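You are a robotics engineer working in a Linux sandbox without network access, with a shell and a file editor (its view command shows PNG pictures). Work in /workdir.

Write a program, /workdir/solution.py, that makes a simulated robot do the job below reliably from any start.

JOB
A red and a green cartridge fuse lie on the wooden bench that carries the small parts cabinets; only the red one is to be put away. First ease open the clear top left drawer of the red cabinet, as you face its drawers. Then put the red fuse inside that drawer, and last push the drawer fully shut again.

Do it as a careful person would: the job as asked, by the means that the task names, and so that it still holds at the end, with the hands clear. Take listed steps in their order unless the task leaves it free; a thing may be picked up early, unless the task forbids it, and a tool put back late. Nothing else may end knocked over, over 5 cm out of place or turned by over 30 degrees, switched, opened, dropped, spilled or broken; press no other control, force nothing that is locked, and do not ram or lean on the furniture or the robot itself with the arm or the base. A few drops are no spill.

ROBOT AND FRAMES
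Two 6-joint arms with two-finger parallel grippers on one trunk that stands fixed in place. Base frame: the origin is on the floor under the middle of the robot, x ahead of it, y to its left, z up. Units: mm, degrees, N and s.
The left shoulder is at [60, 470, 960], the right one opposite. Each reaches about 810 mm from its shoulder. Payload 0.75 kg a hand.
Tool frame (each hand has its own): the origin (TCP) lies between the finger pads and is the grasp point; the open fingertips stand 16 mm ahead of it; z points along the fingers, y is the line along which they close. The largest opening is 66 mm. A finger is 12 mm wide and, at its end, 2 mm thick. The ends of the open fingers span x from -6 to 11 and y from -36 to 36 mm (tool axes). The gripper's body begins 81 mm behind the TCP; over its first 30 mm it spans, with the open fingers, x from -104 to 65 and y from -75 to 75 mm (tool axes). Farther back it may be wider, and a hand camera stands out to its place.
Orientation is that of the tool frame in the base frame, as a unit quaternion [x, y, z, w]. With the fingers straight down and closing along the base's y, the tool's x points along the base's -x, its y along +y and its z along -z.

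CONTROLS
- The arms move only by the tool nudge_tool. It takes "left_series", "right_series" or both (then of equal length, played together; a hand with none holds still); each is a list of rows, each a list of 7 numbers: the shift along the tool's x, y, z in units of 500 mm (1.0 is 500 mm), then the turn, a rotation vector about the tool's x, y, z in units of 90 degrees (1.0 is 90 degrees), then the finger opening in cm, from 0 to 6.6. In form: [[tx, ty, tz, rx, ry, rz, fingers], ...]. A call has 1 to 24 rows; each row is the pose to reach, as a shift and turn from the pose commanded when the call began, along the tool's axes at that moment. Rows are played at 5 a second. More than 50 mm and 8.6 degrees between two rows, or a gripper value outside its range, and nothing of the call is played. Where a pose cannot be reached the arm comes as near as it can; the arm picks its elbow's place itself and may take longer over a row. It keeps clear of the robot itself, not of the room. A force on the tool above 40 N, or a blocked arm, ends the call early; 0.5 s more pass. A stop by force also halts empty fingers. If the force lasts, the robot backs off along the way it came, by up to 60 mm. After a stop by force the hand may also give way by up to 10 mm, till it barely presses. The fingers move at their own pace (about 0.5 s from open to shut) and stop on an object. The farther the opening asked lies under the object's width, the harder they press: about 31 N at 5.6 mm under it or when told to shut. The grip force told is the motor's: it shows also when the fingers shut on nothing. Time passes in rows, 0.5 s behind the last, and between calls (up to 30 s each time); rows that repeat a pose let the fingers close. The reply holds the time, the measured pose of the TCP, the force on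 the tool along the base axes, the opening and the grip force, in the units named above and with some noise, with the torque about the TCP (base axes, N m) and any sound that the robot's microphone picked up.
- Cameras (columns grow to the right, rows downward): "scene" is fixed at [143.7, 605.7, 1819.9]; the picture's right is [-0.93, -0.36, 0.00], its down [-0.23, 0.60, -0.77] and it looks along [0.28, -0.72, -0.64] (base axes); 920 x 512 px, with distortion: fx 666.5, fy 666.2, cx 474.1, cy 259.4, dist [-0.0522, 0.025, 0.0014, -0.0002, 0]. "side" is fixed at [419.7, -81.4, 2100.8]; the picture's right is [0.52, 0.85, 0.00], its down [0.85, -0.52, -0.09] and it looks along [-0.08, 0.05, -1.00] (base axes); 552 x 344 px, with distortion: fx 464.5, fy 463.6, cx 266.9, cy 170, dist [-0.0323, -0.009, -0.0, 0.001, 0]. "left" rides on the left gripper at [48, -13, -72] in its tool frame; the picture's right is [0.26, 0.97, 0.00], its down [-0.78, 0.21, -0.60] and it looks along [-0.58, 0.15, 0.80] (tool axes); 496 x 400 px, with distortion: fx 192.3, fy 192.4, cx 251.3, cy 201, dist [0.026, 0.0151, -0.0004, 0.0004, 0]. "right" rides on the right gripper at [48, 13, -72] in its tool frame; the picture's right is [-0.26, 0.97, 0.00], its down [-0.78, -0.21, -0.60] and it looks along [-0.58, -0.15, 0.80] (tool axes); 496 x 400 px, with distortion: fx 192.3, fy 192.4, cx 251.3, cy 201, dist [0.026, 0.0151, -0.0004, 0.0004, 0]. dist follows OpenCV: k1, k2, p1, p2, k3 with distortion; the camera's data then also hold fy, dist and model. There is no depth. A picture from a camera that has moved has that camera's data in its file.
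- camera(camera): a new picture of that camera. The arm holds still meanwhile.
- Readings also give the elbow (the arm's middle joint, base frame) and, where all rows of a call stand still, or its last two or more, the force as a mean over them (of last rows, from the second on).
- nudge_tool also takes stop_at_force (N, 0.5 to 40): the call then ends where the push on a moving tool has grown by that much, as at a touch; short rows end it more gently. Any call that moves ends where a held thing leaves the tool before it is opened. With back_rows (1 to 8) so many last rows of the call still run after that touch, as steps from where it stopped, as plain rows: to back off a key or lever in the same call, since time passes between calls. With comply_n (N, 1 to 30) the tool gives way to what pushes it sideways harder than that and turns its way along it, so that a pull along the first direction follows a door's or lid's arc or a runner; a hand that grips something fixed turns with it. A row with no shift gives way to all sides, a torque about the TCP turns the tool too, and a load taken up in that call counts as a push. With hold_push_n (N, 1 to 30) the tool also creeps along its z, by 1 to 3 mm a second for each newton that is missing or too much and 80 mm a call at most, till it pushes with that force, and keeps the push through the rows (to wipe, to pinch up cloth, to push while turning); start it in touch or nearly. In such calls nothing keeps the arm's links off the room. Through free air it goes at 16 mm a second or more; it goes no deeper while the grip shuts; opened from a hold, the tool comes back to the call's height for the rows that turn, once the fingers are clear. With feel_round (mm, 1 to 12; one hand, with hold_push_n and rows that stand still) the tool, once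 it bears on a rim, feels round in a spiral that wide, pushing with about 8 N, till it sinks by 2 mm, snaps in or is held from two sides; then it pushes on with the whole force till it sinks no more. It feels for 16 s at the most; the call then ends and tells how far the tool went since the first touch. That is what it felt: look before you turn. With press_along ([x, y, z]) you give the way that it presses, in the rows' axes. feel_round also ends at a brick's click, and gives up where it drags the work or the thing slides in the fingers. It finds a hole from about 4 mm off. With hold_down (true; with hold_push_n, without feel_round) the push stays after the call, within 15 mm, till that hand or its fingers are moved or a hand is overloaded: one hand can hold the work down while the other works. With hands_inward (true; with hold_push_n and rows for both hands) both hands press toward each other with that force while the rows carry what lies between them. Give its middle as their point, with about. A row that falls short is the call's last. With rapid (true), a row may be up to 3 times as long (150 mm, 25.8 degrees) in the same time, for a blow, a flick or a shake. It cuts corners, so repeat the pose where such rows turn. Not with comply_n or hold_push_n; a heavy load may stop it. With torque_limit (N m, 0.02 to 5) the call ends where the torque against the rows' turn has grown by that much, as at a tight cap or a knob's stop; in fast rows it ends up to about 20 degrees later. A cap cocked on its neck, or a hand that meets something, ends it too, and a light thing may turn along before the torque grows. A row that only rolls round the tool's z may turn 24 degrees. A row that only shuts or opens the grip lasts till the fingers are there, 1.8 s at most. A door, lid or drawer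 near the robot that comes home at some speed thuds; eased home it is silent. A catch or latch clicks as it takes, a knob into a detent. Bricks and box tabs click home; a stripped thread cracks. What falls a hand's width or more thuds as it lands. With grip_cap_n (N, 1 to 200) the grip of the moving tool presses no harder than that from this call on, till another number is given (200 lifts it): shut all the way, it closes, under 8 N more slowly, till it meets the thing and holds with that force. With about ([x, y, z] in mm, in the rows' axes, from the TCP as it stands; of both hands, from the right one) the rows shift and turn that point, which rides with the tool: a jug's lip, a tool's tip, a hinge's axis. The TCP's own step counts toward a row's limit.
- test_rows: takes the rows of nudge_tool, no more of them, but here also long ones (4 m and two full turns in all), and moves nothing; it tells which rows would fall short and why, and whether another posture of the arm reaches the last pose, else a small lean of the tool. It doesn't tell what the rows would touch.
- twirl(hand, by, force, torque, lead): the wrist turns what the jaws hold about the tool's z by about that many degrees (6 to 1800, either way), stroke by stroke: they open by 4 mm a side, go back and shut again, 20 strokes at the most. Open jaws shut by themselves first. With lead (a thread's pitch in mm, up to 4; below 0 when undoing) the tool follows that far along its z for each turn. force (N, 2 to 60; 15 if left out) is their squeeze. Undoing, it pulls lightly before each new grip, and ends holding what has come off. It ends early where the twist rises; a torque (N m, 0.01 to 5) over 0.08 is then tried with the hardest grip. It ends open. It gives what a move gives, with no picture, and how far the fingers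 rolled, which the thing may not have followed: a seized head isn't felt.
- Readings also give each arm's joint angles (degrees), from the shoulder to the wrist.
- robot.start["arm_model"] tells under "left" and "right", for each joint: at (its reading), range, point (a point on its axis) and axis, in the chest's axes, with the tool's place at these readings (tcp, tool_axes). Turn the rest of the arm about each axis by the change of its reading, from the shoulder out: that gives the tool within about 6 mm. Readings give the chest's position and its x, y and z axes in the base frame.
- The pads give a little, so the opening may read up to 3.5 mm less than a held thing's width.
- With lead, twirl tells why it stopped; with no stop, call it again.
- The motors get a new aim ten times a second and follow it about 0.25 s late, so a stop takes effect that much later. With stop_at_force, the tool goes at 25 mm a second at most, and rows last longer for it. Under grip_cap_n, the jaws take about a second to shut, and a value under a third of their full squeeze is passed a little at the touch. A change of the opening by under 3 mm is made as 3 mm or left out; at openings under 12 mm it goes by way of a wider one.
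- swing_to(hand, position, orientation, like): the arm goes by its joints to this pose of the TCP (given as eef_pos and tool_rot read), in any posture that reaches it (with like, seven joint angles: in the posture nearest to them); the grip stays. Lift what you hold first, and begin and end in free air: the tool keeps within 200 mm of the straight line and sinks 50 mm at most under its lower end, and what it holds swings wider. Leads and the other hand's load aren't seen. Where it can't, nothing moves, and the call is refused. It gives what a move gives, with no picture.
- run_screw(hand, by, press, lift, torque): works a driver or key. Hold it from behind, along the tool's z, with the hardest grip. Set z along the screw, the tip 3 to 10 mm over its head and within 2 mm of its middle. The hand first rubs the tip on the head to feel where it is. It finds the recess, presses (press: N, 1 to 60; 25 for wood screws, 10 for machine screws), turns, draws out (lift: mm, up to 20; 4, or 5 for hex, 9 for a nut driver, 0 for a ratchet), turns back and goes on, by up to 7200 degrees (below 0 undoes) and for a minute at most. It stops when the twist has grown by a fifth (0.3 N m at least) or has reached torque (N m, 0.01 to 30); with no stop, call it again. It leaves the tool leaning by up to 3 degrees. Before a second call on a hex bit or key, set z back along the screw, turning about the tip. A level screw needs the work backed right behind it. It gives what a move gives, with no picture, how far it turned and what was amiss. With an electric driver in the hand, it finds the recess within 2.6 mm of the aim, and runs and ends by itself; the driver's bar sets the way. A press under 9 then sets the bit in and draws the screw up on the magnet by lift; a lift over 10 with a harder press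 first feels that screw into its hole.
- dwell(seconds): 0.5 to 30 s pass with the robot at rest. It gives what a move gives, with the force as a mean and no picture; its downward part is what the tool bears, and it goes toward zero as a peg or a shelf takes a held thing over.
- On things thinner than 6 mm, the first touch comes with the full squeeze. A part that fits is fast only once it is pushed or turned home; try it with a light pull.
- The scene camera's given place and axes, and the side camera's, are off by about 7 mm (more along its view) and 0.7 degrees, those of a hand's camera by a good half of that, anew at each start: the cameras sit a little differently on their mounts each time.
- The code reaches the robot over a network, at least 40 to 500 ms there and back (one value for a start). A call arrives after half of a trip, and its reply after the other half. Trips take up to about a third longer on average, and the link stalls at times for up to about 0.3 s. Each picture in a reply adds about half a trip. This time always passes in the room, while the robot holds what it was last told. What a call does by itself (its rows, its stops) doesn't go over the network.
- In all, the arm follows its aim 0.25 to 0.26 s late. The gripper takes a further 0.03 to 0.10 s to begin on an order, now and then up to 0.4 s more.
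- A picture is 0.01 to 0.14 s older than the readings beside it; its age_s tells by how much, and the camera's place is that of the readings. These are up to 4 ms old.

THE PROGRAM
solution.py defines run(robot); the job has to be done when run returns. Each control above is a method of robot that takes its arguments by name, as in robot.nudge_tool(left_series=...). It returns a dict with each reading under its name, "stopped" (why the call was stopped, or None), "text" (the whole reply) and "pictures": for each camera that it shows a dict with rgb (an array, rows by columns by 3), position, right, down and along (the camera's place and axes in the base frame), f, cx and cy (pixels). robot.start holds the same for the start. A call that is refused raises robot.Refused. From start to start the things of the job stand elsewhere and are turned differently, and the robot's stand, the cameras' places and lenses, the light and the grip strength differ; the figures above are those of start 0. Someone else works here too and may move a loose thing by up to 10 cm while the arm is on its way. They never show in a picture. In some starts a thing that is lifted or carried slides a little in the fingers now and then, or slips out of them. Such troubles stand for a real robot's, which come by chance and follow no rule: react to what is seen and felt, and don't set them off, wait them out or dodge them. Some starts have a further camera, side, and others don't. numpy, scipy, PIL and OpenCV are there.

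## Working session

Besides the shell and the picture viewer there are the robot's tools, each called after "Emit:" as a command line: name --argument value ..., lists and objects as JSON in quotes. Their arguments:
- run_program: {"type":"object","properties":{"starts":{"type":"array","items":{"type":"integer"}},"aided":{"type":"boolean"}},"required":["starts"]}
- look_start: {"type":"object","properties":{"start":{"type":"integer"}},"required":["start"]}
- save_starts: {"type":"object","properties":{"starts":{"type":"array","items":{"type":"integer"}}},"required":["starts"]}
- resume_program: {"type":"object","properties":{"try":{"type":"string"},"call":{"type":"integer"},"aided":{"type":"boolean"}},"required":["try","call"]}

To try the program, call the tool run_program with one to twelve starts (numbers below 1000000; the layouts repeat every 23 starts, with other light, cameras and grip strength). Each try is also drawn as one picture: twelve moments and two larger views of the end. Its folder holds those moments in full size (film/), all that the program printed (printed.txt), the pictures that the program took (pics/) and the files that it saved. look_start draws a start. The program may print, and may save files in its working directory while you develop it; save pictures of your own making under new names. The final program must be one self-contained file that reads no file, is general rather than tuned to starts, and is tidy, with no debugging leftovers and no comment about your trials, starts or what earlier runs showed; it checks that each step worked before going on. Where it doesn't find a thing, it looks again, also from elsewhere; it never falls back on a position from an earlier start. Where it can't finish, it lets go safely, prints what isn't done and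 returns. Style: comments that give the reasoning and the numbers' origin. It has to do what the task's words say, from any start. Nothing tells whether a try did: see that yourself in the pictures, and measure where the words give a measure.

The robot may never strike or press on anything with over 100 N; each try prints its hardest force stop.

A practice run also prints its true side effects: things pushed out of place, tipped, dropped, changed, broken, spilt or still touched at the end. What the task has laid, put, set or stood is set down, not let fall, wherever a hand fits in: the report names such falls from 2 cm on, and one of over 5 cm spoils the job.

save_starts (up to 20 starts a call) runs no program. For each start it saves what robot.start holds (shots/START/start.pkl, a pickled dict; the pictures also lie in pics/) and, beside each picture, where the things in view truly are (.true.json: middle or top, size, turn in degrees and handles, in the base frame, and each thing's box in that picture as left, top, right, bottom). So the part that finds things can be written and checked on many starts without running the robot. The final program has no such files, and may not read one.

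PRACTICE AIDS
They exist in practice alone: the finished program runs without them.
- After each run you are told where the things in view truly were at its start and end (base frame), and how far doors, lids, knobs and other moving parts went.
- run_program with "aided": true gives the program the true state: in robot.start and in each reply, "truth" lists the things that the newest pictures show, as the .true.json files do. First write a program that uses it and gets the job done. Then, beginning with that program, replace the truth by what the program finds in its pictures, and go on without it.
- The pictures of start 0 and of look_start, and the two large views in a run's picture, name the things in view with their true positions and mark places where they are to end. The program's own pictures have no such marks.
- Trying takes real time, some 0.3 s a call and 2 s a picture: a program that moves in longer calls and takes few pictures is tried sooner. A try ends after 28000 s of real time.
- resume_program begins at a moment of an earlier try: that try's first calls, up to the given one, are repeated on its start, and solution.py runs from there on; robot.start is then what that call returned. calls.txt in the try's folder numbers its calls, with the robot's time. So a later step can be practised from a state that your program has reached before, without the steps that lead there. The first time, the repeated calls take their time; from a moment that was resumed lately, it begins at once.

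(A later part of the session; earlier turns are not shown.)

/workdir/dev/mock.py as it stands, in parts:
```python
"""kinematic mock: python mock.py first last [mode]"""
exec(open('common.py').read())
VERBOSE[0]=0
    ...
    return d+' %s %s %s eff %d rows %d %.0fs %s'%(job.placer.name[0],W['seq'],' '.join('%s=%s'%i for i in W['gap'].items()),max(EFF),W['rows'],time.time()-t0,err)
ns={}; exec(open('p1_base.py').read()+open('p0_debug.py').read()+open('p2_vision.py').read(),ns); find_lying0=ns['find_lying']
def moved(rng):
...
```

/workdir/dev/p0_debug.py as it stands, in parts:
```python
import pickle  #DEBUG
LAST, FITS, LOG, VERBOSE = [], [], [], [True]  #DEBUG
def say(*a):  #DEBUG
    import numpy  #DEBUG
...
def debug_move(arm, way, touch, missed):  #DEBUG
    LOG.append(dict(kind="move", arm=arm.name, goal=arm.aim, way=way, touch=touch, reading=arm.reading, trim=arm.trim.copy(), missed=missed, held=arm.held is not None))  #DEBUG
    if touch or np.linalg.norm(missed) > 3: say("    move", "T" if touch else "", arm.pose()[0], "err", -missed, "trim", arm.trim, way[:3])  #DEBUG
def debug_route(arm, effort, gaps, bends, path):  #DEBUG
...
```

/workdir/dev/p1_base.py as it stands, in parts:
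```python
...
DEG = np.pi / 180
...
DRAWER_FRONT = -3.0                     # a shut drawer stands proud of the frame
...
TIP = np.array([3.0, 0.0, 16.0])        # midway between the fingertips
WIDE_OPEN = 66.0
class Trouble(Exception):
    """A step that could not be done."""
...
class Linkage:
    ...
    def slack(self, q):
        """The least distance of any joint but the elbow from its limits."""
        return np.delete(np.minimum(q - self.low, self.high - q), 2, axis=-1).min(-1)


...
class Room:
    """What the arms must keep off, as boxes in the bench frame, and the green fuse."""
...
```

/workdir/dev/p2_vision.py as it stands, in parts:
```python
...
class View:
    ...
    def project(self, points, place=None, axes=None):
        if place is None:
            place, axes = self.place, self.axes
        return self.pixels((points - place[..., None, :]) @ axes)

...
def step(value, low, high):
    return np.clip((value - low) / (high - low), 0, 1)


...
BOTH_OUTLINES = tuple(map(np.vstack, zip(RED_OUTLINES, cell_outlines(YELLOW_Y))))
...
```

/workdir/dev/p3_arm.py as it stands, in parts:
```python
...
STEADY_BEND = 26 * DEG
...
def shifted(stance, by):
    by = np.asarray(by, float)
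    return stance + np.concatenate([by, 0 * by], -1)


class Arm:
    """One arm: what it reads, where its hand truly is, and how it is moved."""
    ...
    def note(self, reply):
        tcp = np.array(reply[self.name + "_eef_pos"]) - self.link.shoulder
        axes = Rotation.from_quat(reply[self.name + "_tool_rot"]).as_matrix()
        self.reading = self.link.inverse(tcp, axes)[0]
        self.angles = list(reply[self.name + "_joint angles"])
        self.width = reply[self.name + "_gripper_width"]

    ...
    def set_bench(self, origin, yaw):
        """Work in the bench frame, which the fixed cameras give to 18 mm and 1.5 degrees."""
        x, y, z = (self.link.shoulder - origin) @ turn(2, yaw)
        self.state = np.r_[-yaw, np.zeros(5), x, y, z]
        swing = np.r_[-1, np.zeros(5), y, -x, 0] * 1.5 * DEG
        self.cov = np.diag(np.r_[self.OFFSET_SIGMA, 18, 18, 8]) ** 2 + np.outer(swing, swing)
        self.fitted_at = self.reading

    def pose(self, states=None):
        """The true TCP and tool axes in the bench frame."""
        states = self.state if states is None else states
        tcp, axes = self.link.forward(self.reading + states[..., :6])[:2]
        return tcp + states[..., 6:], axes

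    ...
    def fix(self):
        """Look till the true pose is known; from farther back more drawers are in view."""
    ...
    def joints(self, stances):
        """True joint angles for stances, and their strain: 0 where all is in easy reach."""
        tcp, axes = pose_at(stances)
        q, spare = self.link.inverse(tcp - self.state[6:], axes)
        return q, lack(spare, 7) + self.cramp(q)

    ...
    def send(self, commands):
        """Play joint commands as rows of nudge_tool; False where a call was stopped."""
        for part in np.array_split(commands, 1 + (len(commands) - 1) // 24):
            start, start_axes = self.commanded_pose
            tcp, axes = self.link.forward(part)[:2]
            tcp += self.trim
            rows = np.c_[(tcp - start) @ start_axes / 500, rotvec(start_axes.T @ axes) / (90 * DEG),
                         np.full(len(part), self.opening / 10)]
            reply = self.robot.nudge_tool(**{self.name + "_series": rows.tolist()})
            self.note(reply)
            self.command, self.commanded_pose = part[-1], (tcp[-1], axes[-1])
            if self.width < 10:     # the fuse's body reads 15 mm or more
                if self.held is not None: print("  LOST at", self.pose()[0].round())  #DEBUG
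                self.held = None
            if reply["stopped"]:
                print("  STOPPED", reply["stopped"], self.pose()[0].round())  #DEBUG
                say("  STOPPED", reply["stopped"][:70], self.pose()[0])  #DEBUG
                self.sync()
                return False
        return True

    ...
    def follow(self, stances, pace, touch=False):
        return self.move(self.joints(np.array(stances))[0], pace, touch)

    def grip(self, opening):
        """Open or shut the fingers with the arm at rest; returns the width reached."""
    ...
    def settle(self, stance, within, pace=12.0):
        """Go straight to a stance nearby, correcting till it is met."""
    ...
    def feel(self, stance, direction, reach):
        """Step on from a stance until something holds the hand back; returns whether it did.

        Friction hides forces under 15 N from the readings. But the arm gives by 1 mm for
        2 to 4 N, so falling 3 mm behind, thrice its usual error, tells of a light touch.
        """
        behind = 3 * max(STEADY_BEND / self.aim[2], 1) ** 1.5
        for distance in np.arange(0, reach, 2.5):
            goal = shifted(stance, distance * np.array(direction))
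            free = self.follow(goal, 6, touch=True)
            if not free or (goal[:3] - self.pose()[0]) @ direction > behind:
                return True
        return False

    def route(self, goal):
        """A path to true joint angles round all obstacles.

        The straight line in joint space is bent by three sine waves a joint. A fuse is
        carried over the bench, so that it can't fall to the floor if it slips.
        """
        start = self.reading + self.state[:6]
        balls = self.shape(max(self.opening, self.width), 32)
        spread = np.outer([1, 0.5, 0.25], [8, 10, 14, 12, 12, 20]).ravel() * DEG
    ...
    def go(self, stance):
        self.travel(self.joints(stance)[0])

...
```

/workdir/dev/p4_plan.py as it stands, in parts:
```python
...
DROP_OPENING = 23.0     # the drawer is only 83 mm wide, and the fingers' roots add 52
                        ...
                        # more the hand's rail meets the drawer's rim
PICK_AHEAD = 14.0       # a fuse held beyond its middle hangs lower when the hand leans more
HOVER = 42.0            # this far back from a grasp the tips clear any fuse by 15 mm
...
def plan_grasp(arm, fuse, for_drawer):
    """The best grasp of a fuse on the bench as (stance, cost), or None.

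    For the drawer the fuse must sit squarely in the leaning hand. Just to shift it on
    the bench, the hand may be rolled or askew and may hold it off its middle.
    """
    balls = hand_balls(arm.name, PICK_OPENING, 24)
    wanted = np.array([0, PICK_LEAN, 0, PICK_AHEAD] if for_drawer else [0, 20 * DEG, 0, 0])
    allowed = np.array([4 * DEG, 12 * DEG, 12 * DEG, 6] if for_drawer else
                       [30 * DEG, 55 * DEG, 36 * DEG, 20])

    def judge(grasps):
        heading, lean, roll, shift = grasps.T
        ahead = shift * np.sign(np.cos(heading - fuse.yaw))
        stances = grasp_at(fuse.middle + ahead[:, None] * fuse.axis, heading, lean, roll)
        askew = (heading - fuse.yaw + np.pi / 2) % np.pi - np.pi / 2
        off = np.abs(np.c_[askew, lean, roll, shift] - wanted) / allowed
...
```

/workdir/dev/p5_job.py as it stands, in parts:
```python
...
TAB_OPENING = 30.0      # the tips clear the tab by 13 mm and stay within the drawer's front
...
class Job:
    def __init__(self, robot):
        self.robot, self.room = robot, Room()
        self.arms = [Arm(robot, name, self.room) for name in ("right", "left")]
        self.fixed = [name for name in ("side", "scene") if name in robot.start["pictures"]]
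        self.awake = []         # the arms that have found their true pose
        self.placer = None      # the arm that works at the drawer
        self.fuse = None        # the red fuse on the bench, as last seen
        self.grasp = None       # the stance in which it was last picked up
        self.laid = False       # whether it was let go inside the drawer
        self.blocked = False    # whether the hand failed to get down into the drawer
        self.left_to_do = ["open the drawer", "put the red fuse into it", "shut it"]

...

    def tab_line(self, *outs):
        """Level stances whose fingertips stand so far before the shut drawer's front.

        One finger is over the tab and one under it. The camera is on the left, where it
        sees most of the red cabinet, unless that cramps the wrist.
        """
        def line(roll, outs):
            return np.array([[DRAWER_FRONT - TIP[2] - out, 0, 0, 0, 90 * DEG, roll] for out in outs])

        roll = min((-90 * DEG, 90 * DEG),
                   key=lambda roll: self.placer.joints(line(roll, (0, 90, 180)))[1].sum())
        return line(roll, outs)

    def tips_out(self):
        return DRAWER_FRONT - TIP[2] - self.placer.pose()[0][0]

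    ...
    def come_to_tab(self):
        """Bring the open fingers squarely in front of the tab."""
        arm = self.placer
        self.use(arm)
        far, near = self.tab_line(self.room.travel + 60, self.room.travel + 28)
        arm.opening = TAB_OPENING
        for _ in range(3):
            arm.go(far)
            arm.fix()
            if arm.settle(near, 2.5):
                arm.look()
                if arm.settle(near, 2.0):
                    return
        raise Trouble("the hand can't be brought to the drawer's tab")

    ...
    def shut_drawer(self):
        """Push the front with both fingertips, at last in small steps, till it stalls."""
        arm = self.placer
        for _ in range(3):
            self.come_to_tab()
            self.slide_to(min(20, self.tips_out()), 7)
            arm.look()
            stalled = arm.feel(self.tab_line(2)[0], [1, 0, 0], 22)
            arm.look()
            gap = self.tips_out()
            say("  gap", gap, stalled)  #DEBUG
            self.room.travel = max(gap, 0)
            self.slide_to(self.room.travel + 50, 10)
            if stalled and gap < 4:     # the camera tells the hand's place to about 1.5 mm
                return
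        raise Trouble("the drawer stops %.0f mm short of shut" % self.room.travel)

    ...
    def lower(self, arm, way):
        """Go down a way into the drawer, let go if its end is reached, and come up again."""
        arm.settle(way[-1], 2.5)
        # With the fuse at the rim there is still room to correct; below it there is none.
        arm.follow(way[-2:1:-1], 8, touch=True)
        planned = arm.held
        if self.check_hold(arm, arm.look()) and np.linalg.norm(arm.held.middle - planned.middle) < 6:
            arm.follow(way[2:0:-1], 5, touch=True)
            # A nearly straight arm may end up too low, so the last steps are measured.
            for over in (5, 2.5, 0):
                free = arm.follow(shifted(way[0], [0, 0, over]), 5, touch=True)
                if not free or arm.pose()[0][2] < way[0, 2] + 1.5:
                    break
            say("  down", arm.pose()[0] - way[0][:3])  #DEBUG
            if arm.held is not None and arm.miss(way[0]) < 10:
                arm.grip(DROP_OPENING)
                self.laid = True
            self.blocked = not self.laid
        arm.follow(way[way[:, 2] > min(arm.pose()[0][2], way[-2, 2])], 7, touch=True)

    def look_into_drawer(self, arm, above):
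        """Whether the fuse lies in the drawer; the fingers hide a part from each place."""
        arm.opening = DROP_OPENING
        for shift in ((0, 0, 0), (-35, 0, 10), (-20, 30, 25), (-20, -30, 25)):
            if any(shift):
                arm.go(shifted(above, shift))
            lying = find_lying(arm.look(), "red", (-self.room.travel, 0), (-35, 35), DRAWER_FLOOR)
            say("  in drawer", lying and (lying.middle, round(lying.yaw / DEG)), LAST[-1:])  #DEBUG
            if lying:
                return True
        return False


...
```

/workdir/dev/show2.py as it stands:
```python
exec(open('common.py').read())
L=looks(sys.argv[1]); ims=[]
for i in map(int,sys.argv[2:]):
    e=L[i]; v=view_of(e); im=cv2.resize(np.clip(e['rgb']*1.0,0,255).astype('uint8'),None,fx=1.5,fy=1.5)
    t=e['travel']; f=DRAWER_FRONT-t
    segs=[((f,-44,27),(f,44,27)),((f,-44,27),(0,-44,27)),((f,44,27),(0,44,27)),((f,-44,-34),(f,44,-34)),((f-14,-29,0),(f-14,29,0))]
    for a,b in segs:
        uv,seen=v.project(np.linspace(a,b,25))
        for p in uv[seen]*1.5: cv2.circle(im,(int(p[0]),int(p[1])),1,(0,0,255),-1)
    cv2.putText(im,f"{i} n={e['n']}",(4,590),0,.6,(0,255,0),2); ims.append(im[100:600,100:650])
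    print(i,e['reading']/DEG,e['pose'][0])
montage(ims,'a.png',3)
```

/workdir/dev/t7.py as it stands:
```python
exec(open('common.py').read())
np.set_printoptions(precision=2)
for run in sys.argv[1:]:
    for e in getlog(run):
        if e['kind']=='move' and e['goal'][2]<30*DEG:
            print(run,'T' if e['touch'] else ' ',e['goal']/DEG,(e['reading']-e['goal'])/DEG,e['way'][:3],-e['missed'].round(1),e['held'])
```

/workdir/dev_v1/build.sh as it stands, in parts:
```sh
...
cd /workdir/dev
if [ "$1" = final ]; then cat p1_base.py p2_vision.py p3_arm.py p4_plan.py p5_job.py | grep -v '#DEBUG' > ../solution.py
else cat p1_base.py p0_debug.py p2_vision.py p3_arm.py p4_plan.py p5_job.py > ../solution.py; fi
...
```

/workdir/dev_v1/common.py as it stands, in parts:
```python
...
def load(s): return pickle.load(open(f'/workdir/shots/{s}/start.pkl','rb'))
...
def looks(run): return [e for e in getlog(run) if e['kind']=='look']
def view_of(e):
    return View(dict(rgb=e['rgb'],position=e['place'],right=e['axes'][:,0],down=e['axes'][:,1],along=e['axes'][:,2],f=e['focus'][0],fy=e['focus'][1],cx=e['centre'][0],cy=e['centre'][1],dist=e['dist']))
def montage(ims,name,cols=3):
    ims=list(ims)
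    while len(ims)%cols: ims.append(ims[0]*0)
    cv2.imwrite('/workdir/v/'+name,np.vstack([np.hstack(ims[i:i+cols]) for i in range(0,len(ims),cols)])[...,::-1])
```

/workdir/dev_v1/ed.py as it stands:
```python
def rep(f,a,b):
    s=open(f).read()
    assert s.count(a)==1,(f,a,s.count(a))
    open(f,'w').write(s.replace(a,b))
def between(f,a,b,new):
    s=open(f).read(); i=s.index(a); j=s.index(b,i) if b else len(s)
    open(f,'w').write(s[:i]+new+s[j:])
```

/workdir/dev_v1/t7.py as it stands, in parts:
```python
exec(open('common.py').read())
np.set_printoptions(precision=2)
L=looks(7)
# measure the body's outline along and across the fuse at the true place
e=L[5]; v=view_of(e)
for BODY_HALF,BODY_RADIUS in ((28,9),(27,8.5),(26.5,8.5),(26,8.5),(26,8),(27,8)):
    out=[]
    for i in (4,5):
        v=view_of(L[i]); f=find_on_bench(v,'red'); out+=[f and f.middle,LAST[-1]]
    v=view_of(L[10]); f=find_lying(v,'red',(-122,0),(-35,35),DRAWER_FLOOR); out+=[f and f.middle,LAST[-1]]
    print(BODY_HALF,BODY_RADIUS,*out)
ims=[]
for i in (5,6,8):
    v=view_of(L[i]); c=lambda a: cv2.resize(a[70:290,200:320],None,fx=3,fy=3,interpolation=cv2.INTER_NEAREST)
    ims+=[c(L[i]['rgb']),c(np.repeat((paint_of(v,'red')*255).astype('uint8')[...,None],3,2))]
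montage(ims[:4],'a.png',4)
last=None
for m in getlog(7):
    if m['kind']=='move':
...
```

```bash
cd /workdir/dev; ls ../runs/013_start137 | head -20; head -c 700 ../runs/013_start137/calls.txt; echo; python t7.py 13:137 | cut -c1-170; python show2.py 13:137 10 11 12 13 14 16
```

```text
calls.txt
debug.txt
film
film.png
log.pkl
pics
printed.txt
solution.py
1 0.9 s swing_to
2 5.2 s nudge_tool
3 5.4 s camera
4 11.8 s nudge_tool
5 17.1 s nudge_tool
6 22.4 s nudge_tool
7 22.7 s camera
8 25.1 s nudge_tool
9 25.3 s camera
10 28.0 s nudge_tool
11 29.5 s nudge_tool
12 34.8 s nudge_tool
13 37.5 s nudge_tool
14 39.0 s nudge_tool
15 41.9 s nudge_tool
16 42.1 s camera
17 46.0 s nudge_tool
18 49.3 s nudge_tool
19 49.5 s camera
20 53.2 s nudge_tool
21 56.3 s nudge_tool
22 56.5 s camera
23 59.2 s nudge_tool
24 61.9 s nudge_tool
25 63.8 s nudge_tool
26 65.3 s nudge_tool
27 68.4 s nudge_tool
28 68.6 s camera
29 72.3 s nudge_tool
30 75.4 s nudge_tool
31 75.8 s camera
32 78.8 s nudge_tool
33 81.1 s nudge_tool
34 84.1 s nudge_tool
35 86.0 s nudge_tool
36 87.9 s n
13:137   [  53.78  -49.09   24.66  -32.64   70.27 -140.24] [ 0.14 -0.04  0.34 -0.32  0.12  0.33] [ 1.  1. -1.] [-0.6 -0.1 -1.7] True
13:137   [  56.88  -50.51   24.77  -40.05   72.45 -135.  ] [ 0.06 -0.1  -0.17 -0.06  0.46  0.05] [ 1. -1.  1.] [-1.  -1.3  1.3] True
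13:137 T [  54.95  -46.33   24.53  -32.74   77.68 -135.51] [ 0.05  0.06 -0.01  0.2  -0.03 -0.1 ] [-1.  1. -1.] [-0.6  1.  -0.8] True
13:137 T [  54.55  -45.73   24.71  -30.96   78.55 -135.96] [ 0.16 -0.27  0.22 -0.17  0.08  0.29] [-1.  1.  1.] [-1.5 -0.3  1.5] True
13:137 T [  53.89  -43.12   20.18  -28.36   82.36 -138.28] [ 0.18  0.33 -0.04 -0.2   0.18  0.4 ] [-1.  1. -1.] [-0.6  1.3 -3.2] True
13:137   [  60.94  -39.03    8.    -41.34   85.11 -140.8 ] [ 0.1   0.03 -0.7  -0.03  0.3  -0.11] [ 1.  1. -1.] [-1.3 -0.4  3.4] False
10 [ 44.8 -58.   85.   11.1  27.5 161.1] [-111.1  -18.1 -194. ]
11 [  53.7  -49.2   25.   -32.7   70.2 -140.1] [-47.8   6.7  76.8]
12 [  54.8  -46.3   24.5  -32.5   77.5 -135.8] [-58.2   6.   33.2]
13 [  54.   -45.1   23.3  -29.2   80.5 -137.3] [-60.5   3.7  17.4]
14 [  60.6  -55.8   30.8  -42.8   73.8 -131.4] [-99.6   2.3 113.2]
16 [  56.7  -58.9   33.5  -40.4   71.9 -135. ] [-82.2 -26.3 125.2]
```

View /workdir/v/a.png

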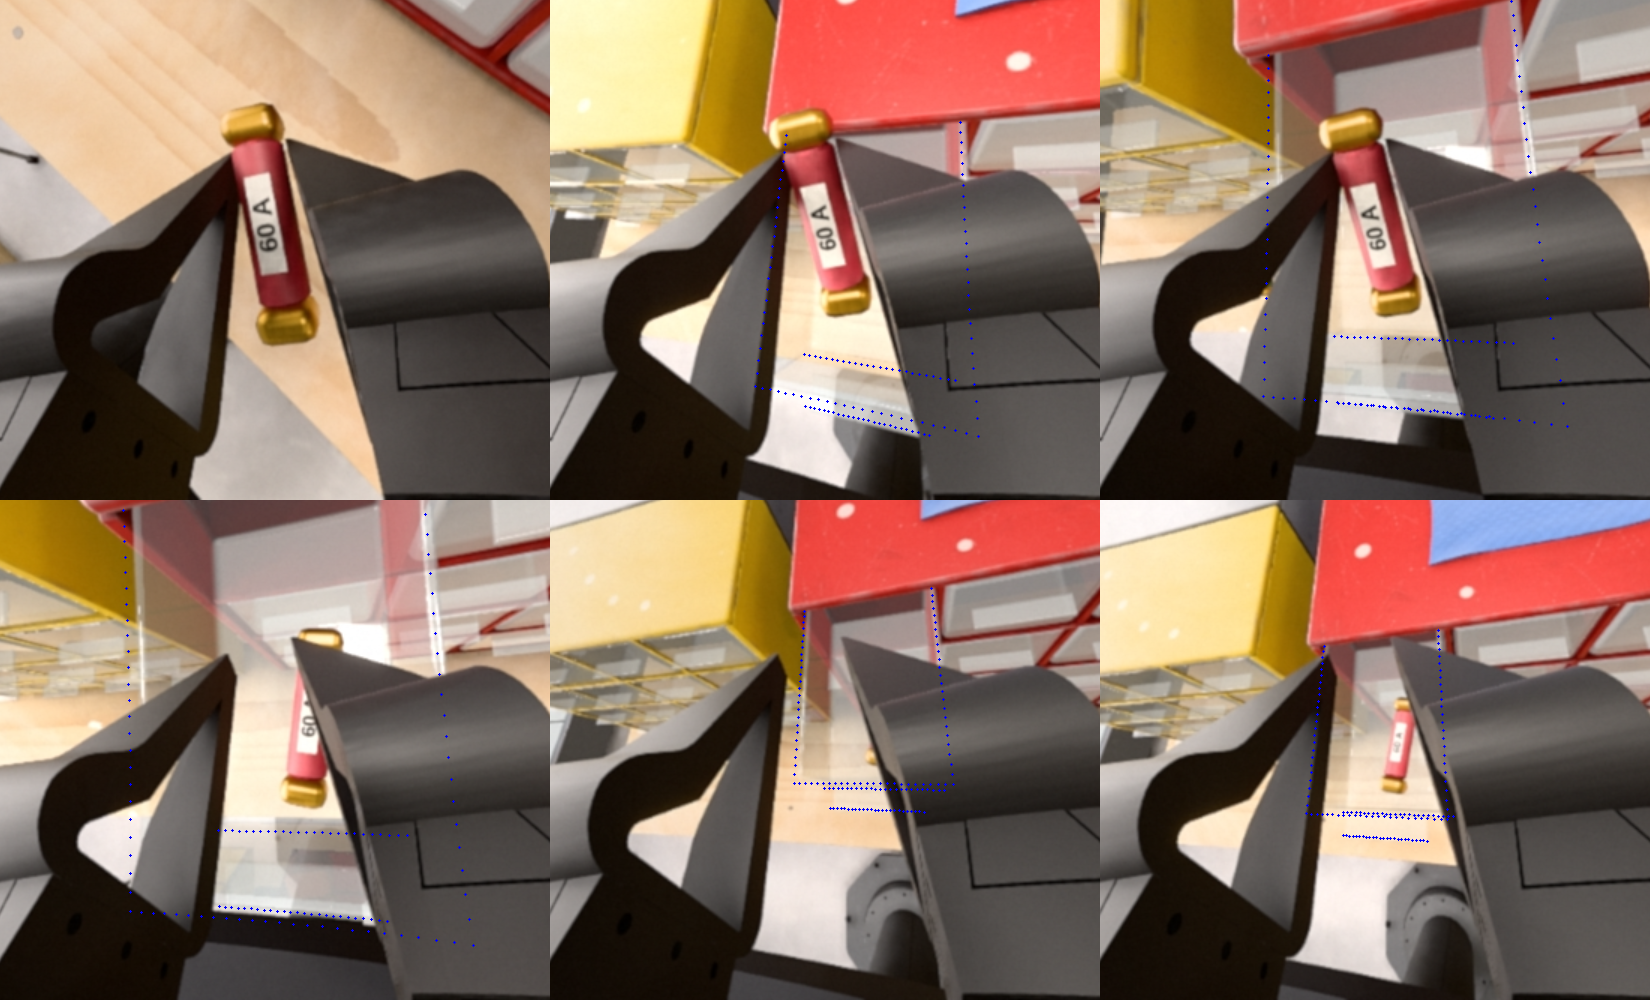

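```bash
cd /workdir/dev; cat > show3.py <<'E'
exec(open('common.py').read())
ims=[]
for a in sys.argv[1:]:
    run,i=a.rsplit(':',1); e=looks(run)[int(i)]; v=view_of(e); im=np.ascontiguousarray(e['rgb'].copy())
    uv,seen=v.project(BOTH_OUTLINES[0])
    for p in uv[seen]: cv2.circle(im,(int(p[0]+.5),int(p[1]+.5)),0,(0,0,255),-1)
    cv2.putText(im,f"{a} n={e['n']}",(4,390),0,.6,(0,255,0),2); ims.append(im)
    print(a,e['reading']/DEG,e['pose'][0],np.sqrt(np.diag(e['cov'])[6:]))
montage(ims,'a.png',3)
E
python show3.py 13:121:1 13:121:2 13:121:11 13:133:1 13:133:2 13:133:11
```

```text
13:121:1 [ 64.8 -55.   72.6 -98.2  64.8  16.1] [-84.4   3.9  -2.2] [5.6 3.5 2.9]
13:121:2 [ 60.6 -53.   68.1 -97.2  60.1  13.6] [-48.3  -0.6  -0.5] [5.6 3.5 2.9]
13:121:11 [ 59.9 -52.   67.  -97.7  59.8  13.5] [-40.6  -0.8  -2.6] [3.5 3.2 2.5]
13:133:1 [  64.8  -54.7   72.2 -100.2   65.4 -163. ] [-78.1  -2.2  -4.7] [5.5 3.6 2.9]
13:133:2 [  61.6  -52.4   67.7 -100.7   61.9 -163.9] [-48.6  -1.5   0.6] [5.  3.6 2.9]
13:133:11 [  60.5  -51.5   66.5 -100.7   60.9 -164.3] [-38.1  -2.4  -1.9] [2.7 2.5 2.2]
```

View /workdir/v/a.png

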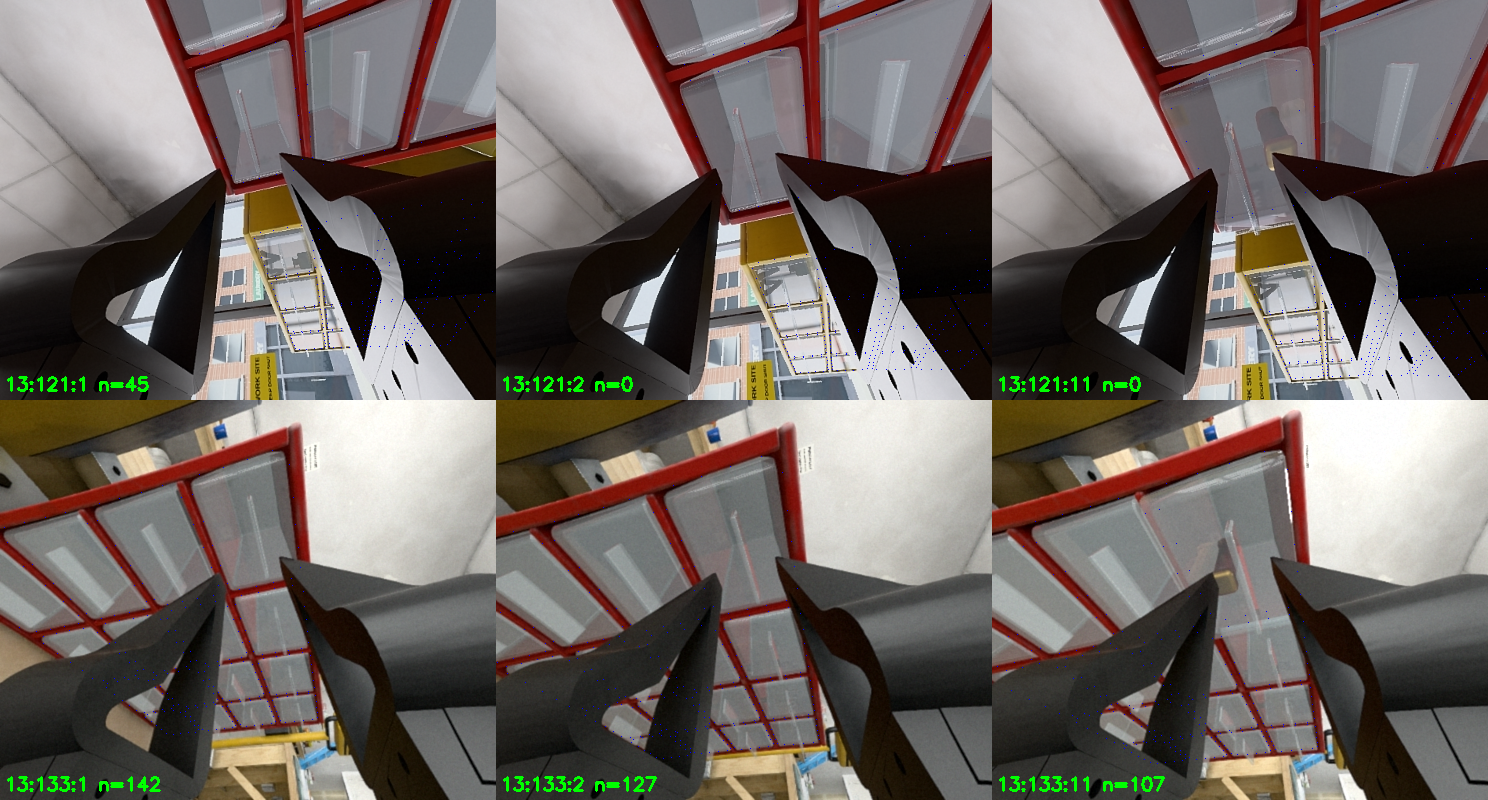

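```bash
cd /workdir/dev; cat > t9.py <<'E'
exec(open('common.py').read())
class FR:
    def __init__(s,st): s.start=st
st=load(0); room=Room()
arms=[Arm(FR(st),n,room) for n in ('right','left')]
for a in arms: print(a.link.low/DEG,a.link.high/DEG)
for O,k in (((540,-5),0),((540,-5),1),((540,-55),0),((590,-55),0),((490,-5),0),((490,-5),1),((490,-55),0),((540,-255),0),((540,-105),0),((540,45),1)):
    a=arms[k]; a.set_bench(np.array([*O,1123.]),0.)
    out=''
    for roll in (-90,90):
      for yaw in (0,):
        q,s=a.joints(np.array([[-19-o,0,0,yaw*DEG,90*DEG,roll*DEG] for o in (0,60,121,150,181)]))
        out+=' | %s %s'%((q[:,5]/DEG).round(),(a.link.slack(q)/DEG).round())
    print(O,a.name,out)
E
python t9.py
```

```text
[-175.  -182.8    0.  -175.     5.  -175. ] [175.   -8.8 166.8 175.  126.  175. ]
[-175.  -182.8    0.  -175.     5.  -175. ] [175.   -8.8 166.8 175.  126.  175. ]
(540, -5) right  | [-173. -168. -165. -165. -164.] [ 2.  7. 10. 10. 11.] | [ 7. 12. 15. 15. 16.] [31. 37. 42. 43. 44.]
(540, -5) left  | [ -5. -10. -13. -14. -15.] [29. 35. 40. 41. 42.] | [175. 170. 167. 166. 165.] [-0.  5.  8.  9. 10.]
(540, -55) right  | [-164. -161. -159. -159. -159.] [11. 14. 15. 16. 16.] | [16. 19. 21. 21. 21.] [41. 46. 51. 50. 46.]
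(590, -55) right  | [-169. -164. -161. -160. -159.] [ 6. 11. 14. 15. 16.] | [11. 16. 19. 20. 21.] [35. 42. 47. 49. 51.]
(490, -5) right  | [-169. -166. -164. -164. -163.] [ 6.  9. 11. 11. 12.] | [11. 14. 16. 16. 17.] [36. 41. 44. 43. 40.]
(490, -5) left  | [-10. -13. -15. -15. -15.] [34. 39. 42. 43. 39.] | [170. 167. 165. 165. 165.] [ 5.  8. 10. 10. 10.]
(490, -55) right  | [-162. -160. -159. -159. -158.] [13. 15. 16. 16. 17.] | [18. 20. 21. 21. 22.] [46. 50. 47. 44. 40.]
(540, -255) right  | [-142. -144. -147. -149. -150.] [33. 31. 28. 26. 24.] | [38. 36. 33. 31. 30.] [41. 48. 56. 60. 54.]
(540, -105) right  | [-158. -156. -155. -155. -155.] [17. 19. 20. 20. 20.] | [22. 24. 25. 25. 25.] [49. 54. 55. 51. 47.]
(540, 45) left  | [-14. -18. -19. -20. -20.] [39. 45. 49. 50. 46.] | [166. 162. 161. 160. 160.] [ 9. 13. 14. 15. 15.]
```

```bash
cd /workdir/dev; cat > e12.py <<'E'
from ed import *
between('p5_job.py','    def tab_line(self','    def tips_out','''    def tab_line(self, *outs):
        """Level stances whose fingertips stand so far before the shut drawer's front."""
        return np.array([[DRAWER_FRONT - TIP[2] - out, 0, 0, 0, 90 * DEG, self.roll] for out in outs])

    def choose_roll(self):
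        """One finger goes over the tab and one under it. The camera is on the left, where
        it sees most of the red cabinet, unless a joint is then within 4 degrees of its limit."""
        self.roll = -90 * DEG
        if self.placer.joints(self.tab_line(0, 90, 180))[1].max() > 4:
            self.roll = 90 * DEG

''')
rep('p5_job.py','''        far, near = self.tab_line(self.room.travel + 60, self.room.travel + 28)
        arm.opening = TAB_OPENING
        for _ in range(3):
            arm.go(far)
            arm.fix()
            if arm.settle(near, 2.5):
''','''        arm.opening = TAB_OPENING
        for _ in range(4):
            self.choose_roll()
            far, near = self.tab_line(self.room.travel + 60, self.room.travel + 28)
            arm.go(far)
            arm.fix()
            within_limits = arm.joints(self.tab_line(0))[1][0] < 7.5
            if within_limits and arm.settle(near, 2.5):
''')
rep('p5_job.py','''        self.fuse = None        # the red fuse on the bench, as last seen
''','''        self.roll = None        # of its hand at the drawer's tab
        self.fuse = None        # the red fuse on the bench, as last seen
''')
rep('p5_job.py',"if stalled and gap < 4:     # the camera tells the hand's place to about 1.5 mm","if stalled and gap < 5:     # the camera tells the hand's place to 2 or 3 mm")
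between('p3_arm.py','        behind = 3 *','    def route','''        behind, before = 3 * max(STEADY_BEND / self.aim[2], 1) ** 1.5, np.inf
        for distance in np.arange(0, reach, 2.0):
            goal = shifted(stance, distance * np.array(direction))
            if not self.follow(goal, 6, touch=True):
                return True
            short = (goal[:3] - self.pose()[0]) @ direction
            if short > max(behind, before + 1):
                return True
            before = short
        return False

''')
rep('p3_arm.py','''2 to 4 N, so falling 3 mm behind, thrice its usual error, tells of a light touch.
''','''2 to 4 N, so it tells of a light touch when the hand is 3 mm behind, thrice its
        usual error, and has made less than half of its last step.
''')
rep('p5_job.py','''        arm.follow(way[way[:, 2] > min(arm.pose()[0][2], way[-2, 2])], 7, touch=True)
''','''        for _ in range(5):      # a stop must not leave the hand between the walls
            if arm.follow(way[way[:, 2] > min(arm.pose()[0][2], way[-2, 2])], 7, touch=True):
                return
        raise Trouble("the hand is caught in the drawer")
''')
between('p5_job.py','        arm.opening = DROP_OPENING\n        for shift','            if any(shift)','''        arm.grip(WIDE_OPEN)
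        for shift in ((0, 0, 0), (-20, 30 * arm.side, 25), (-35, 0, 10), (-45, -25 * arm.side, 15)):
''')
rep('p4_plan.py',"PICK_AHEAD = 14.0       # a fuse held beyond its middle hangs lower when the hand leans more",
"""PICK_AHEAD = 10.0       # a fuse held beyond its middle hangs lower when the hand leans more;
                        # this leaves the fingers 7 mm short of the cap""")
rep('p4_plan.py',"[4 * DEG, 12 * DEG, 12 * DEG, 6]","[4 * DEG, 12 * DEG, 12 * DEG, 5]")
rep('p5_job.py','''        self.fixed = [name for name in ("side", "scene") if name in robot.start["pictures"]]
''','''        self.fixed = [name for name in ("side", "scene") if name in robot.start["pictures"]]
        if NO_SIDE: self.fixed = ["scene"]  #DEBUG
''')
rep('p0_debug.py','import pickle  #DEBUG\n','import pickle  #DEBUG\nNO_SIDE = True  #DEBUG\n')
rep('p3_arm.py','''            self.note(reply)
            self.command, self''','''            self.note(reply)
            self.force = np.array(reply[self.name + "_contact_force"])  #DEBUG
            self.command, self''')
rep('p3_arm.py','''reply["stopped"][:70], self.pose()[0])''','''reply["stopped"][:70], self.pose()[0], self.force, self.reading / DEG)''')
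rep('p0_debug.py','''"trim", arm.trim, way[:3])''','''"trim", arm.trim, way[:3], "F", arm.force, "bend %.0f" % (arm.reading[2] / DEG))''')
E
python e12.py; sed -i 's/^NO_SIDE = True/NO_SIDE = False/' p0_debug.py;  python mock.py 0 23 | cut -c1-150 | grep -E "FAIL|lower=[-01]|local=[-0-5] "; sed -i 's/^NO_SIDE = False/NO_SIDE = True/' p0_debug.py; ./build.sh
```

```text
7 7 O[540  -5] red[-146  133] 64 green[-39 283] r r(45) D14(16) travel=17 arms=302 local=14 x=-152 lower=1 eff 1 rows 362 2s 
9 9 O[540  -5] red[-125   -1] -22 green[-105  151] r r(40) D13(17) travel=18 arms=377 local=14 x=-148 lower=1 eff 1 rows 277 2s 
1506 ../solution.py
```

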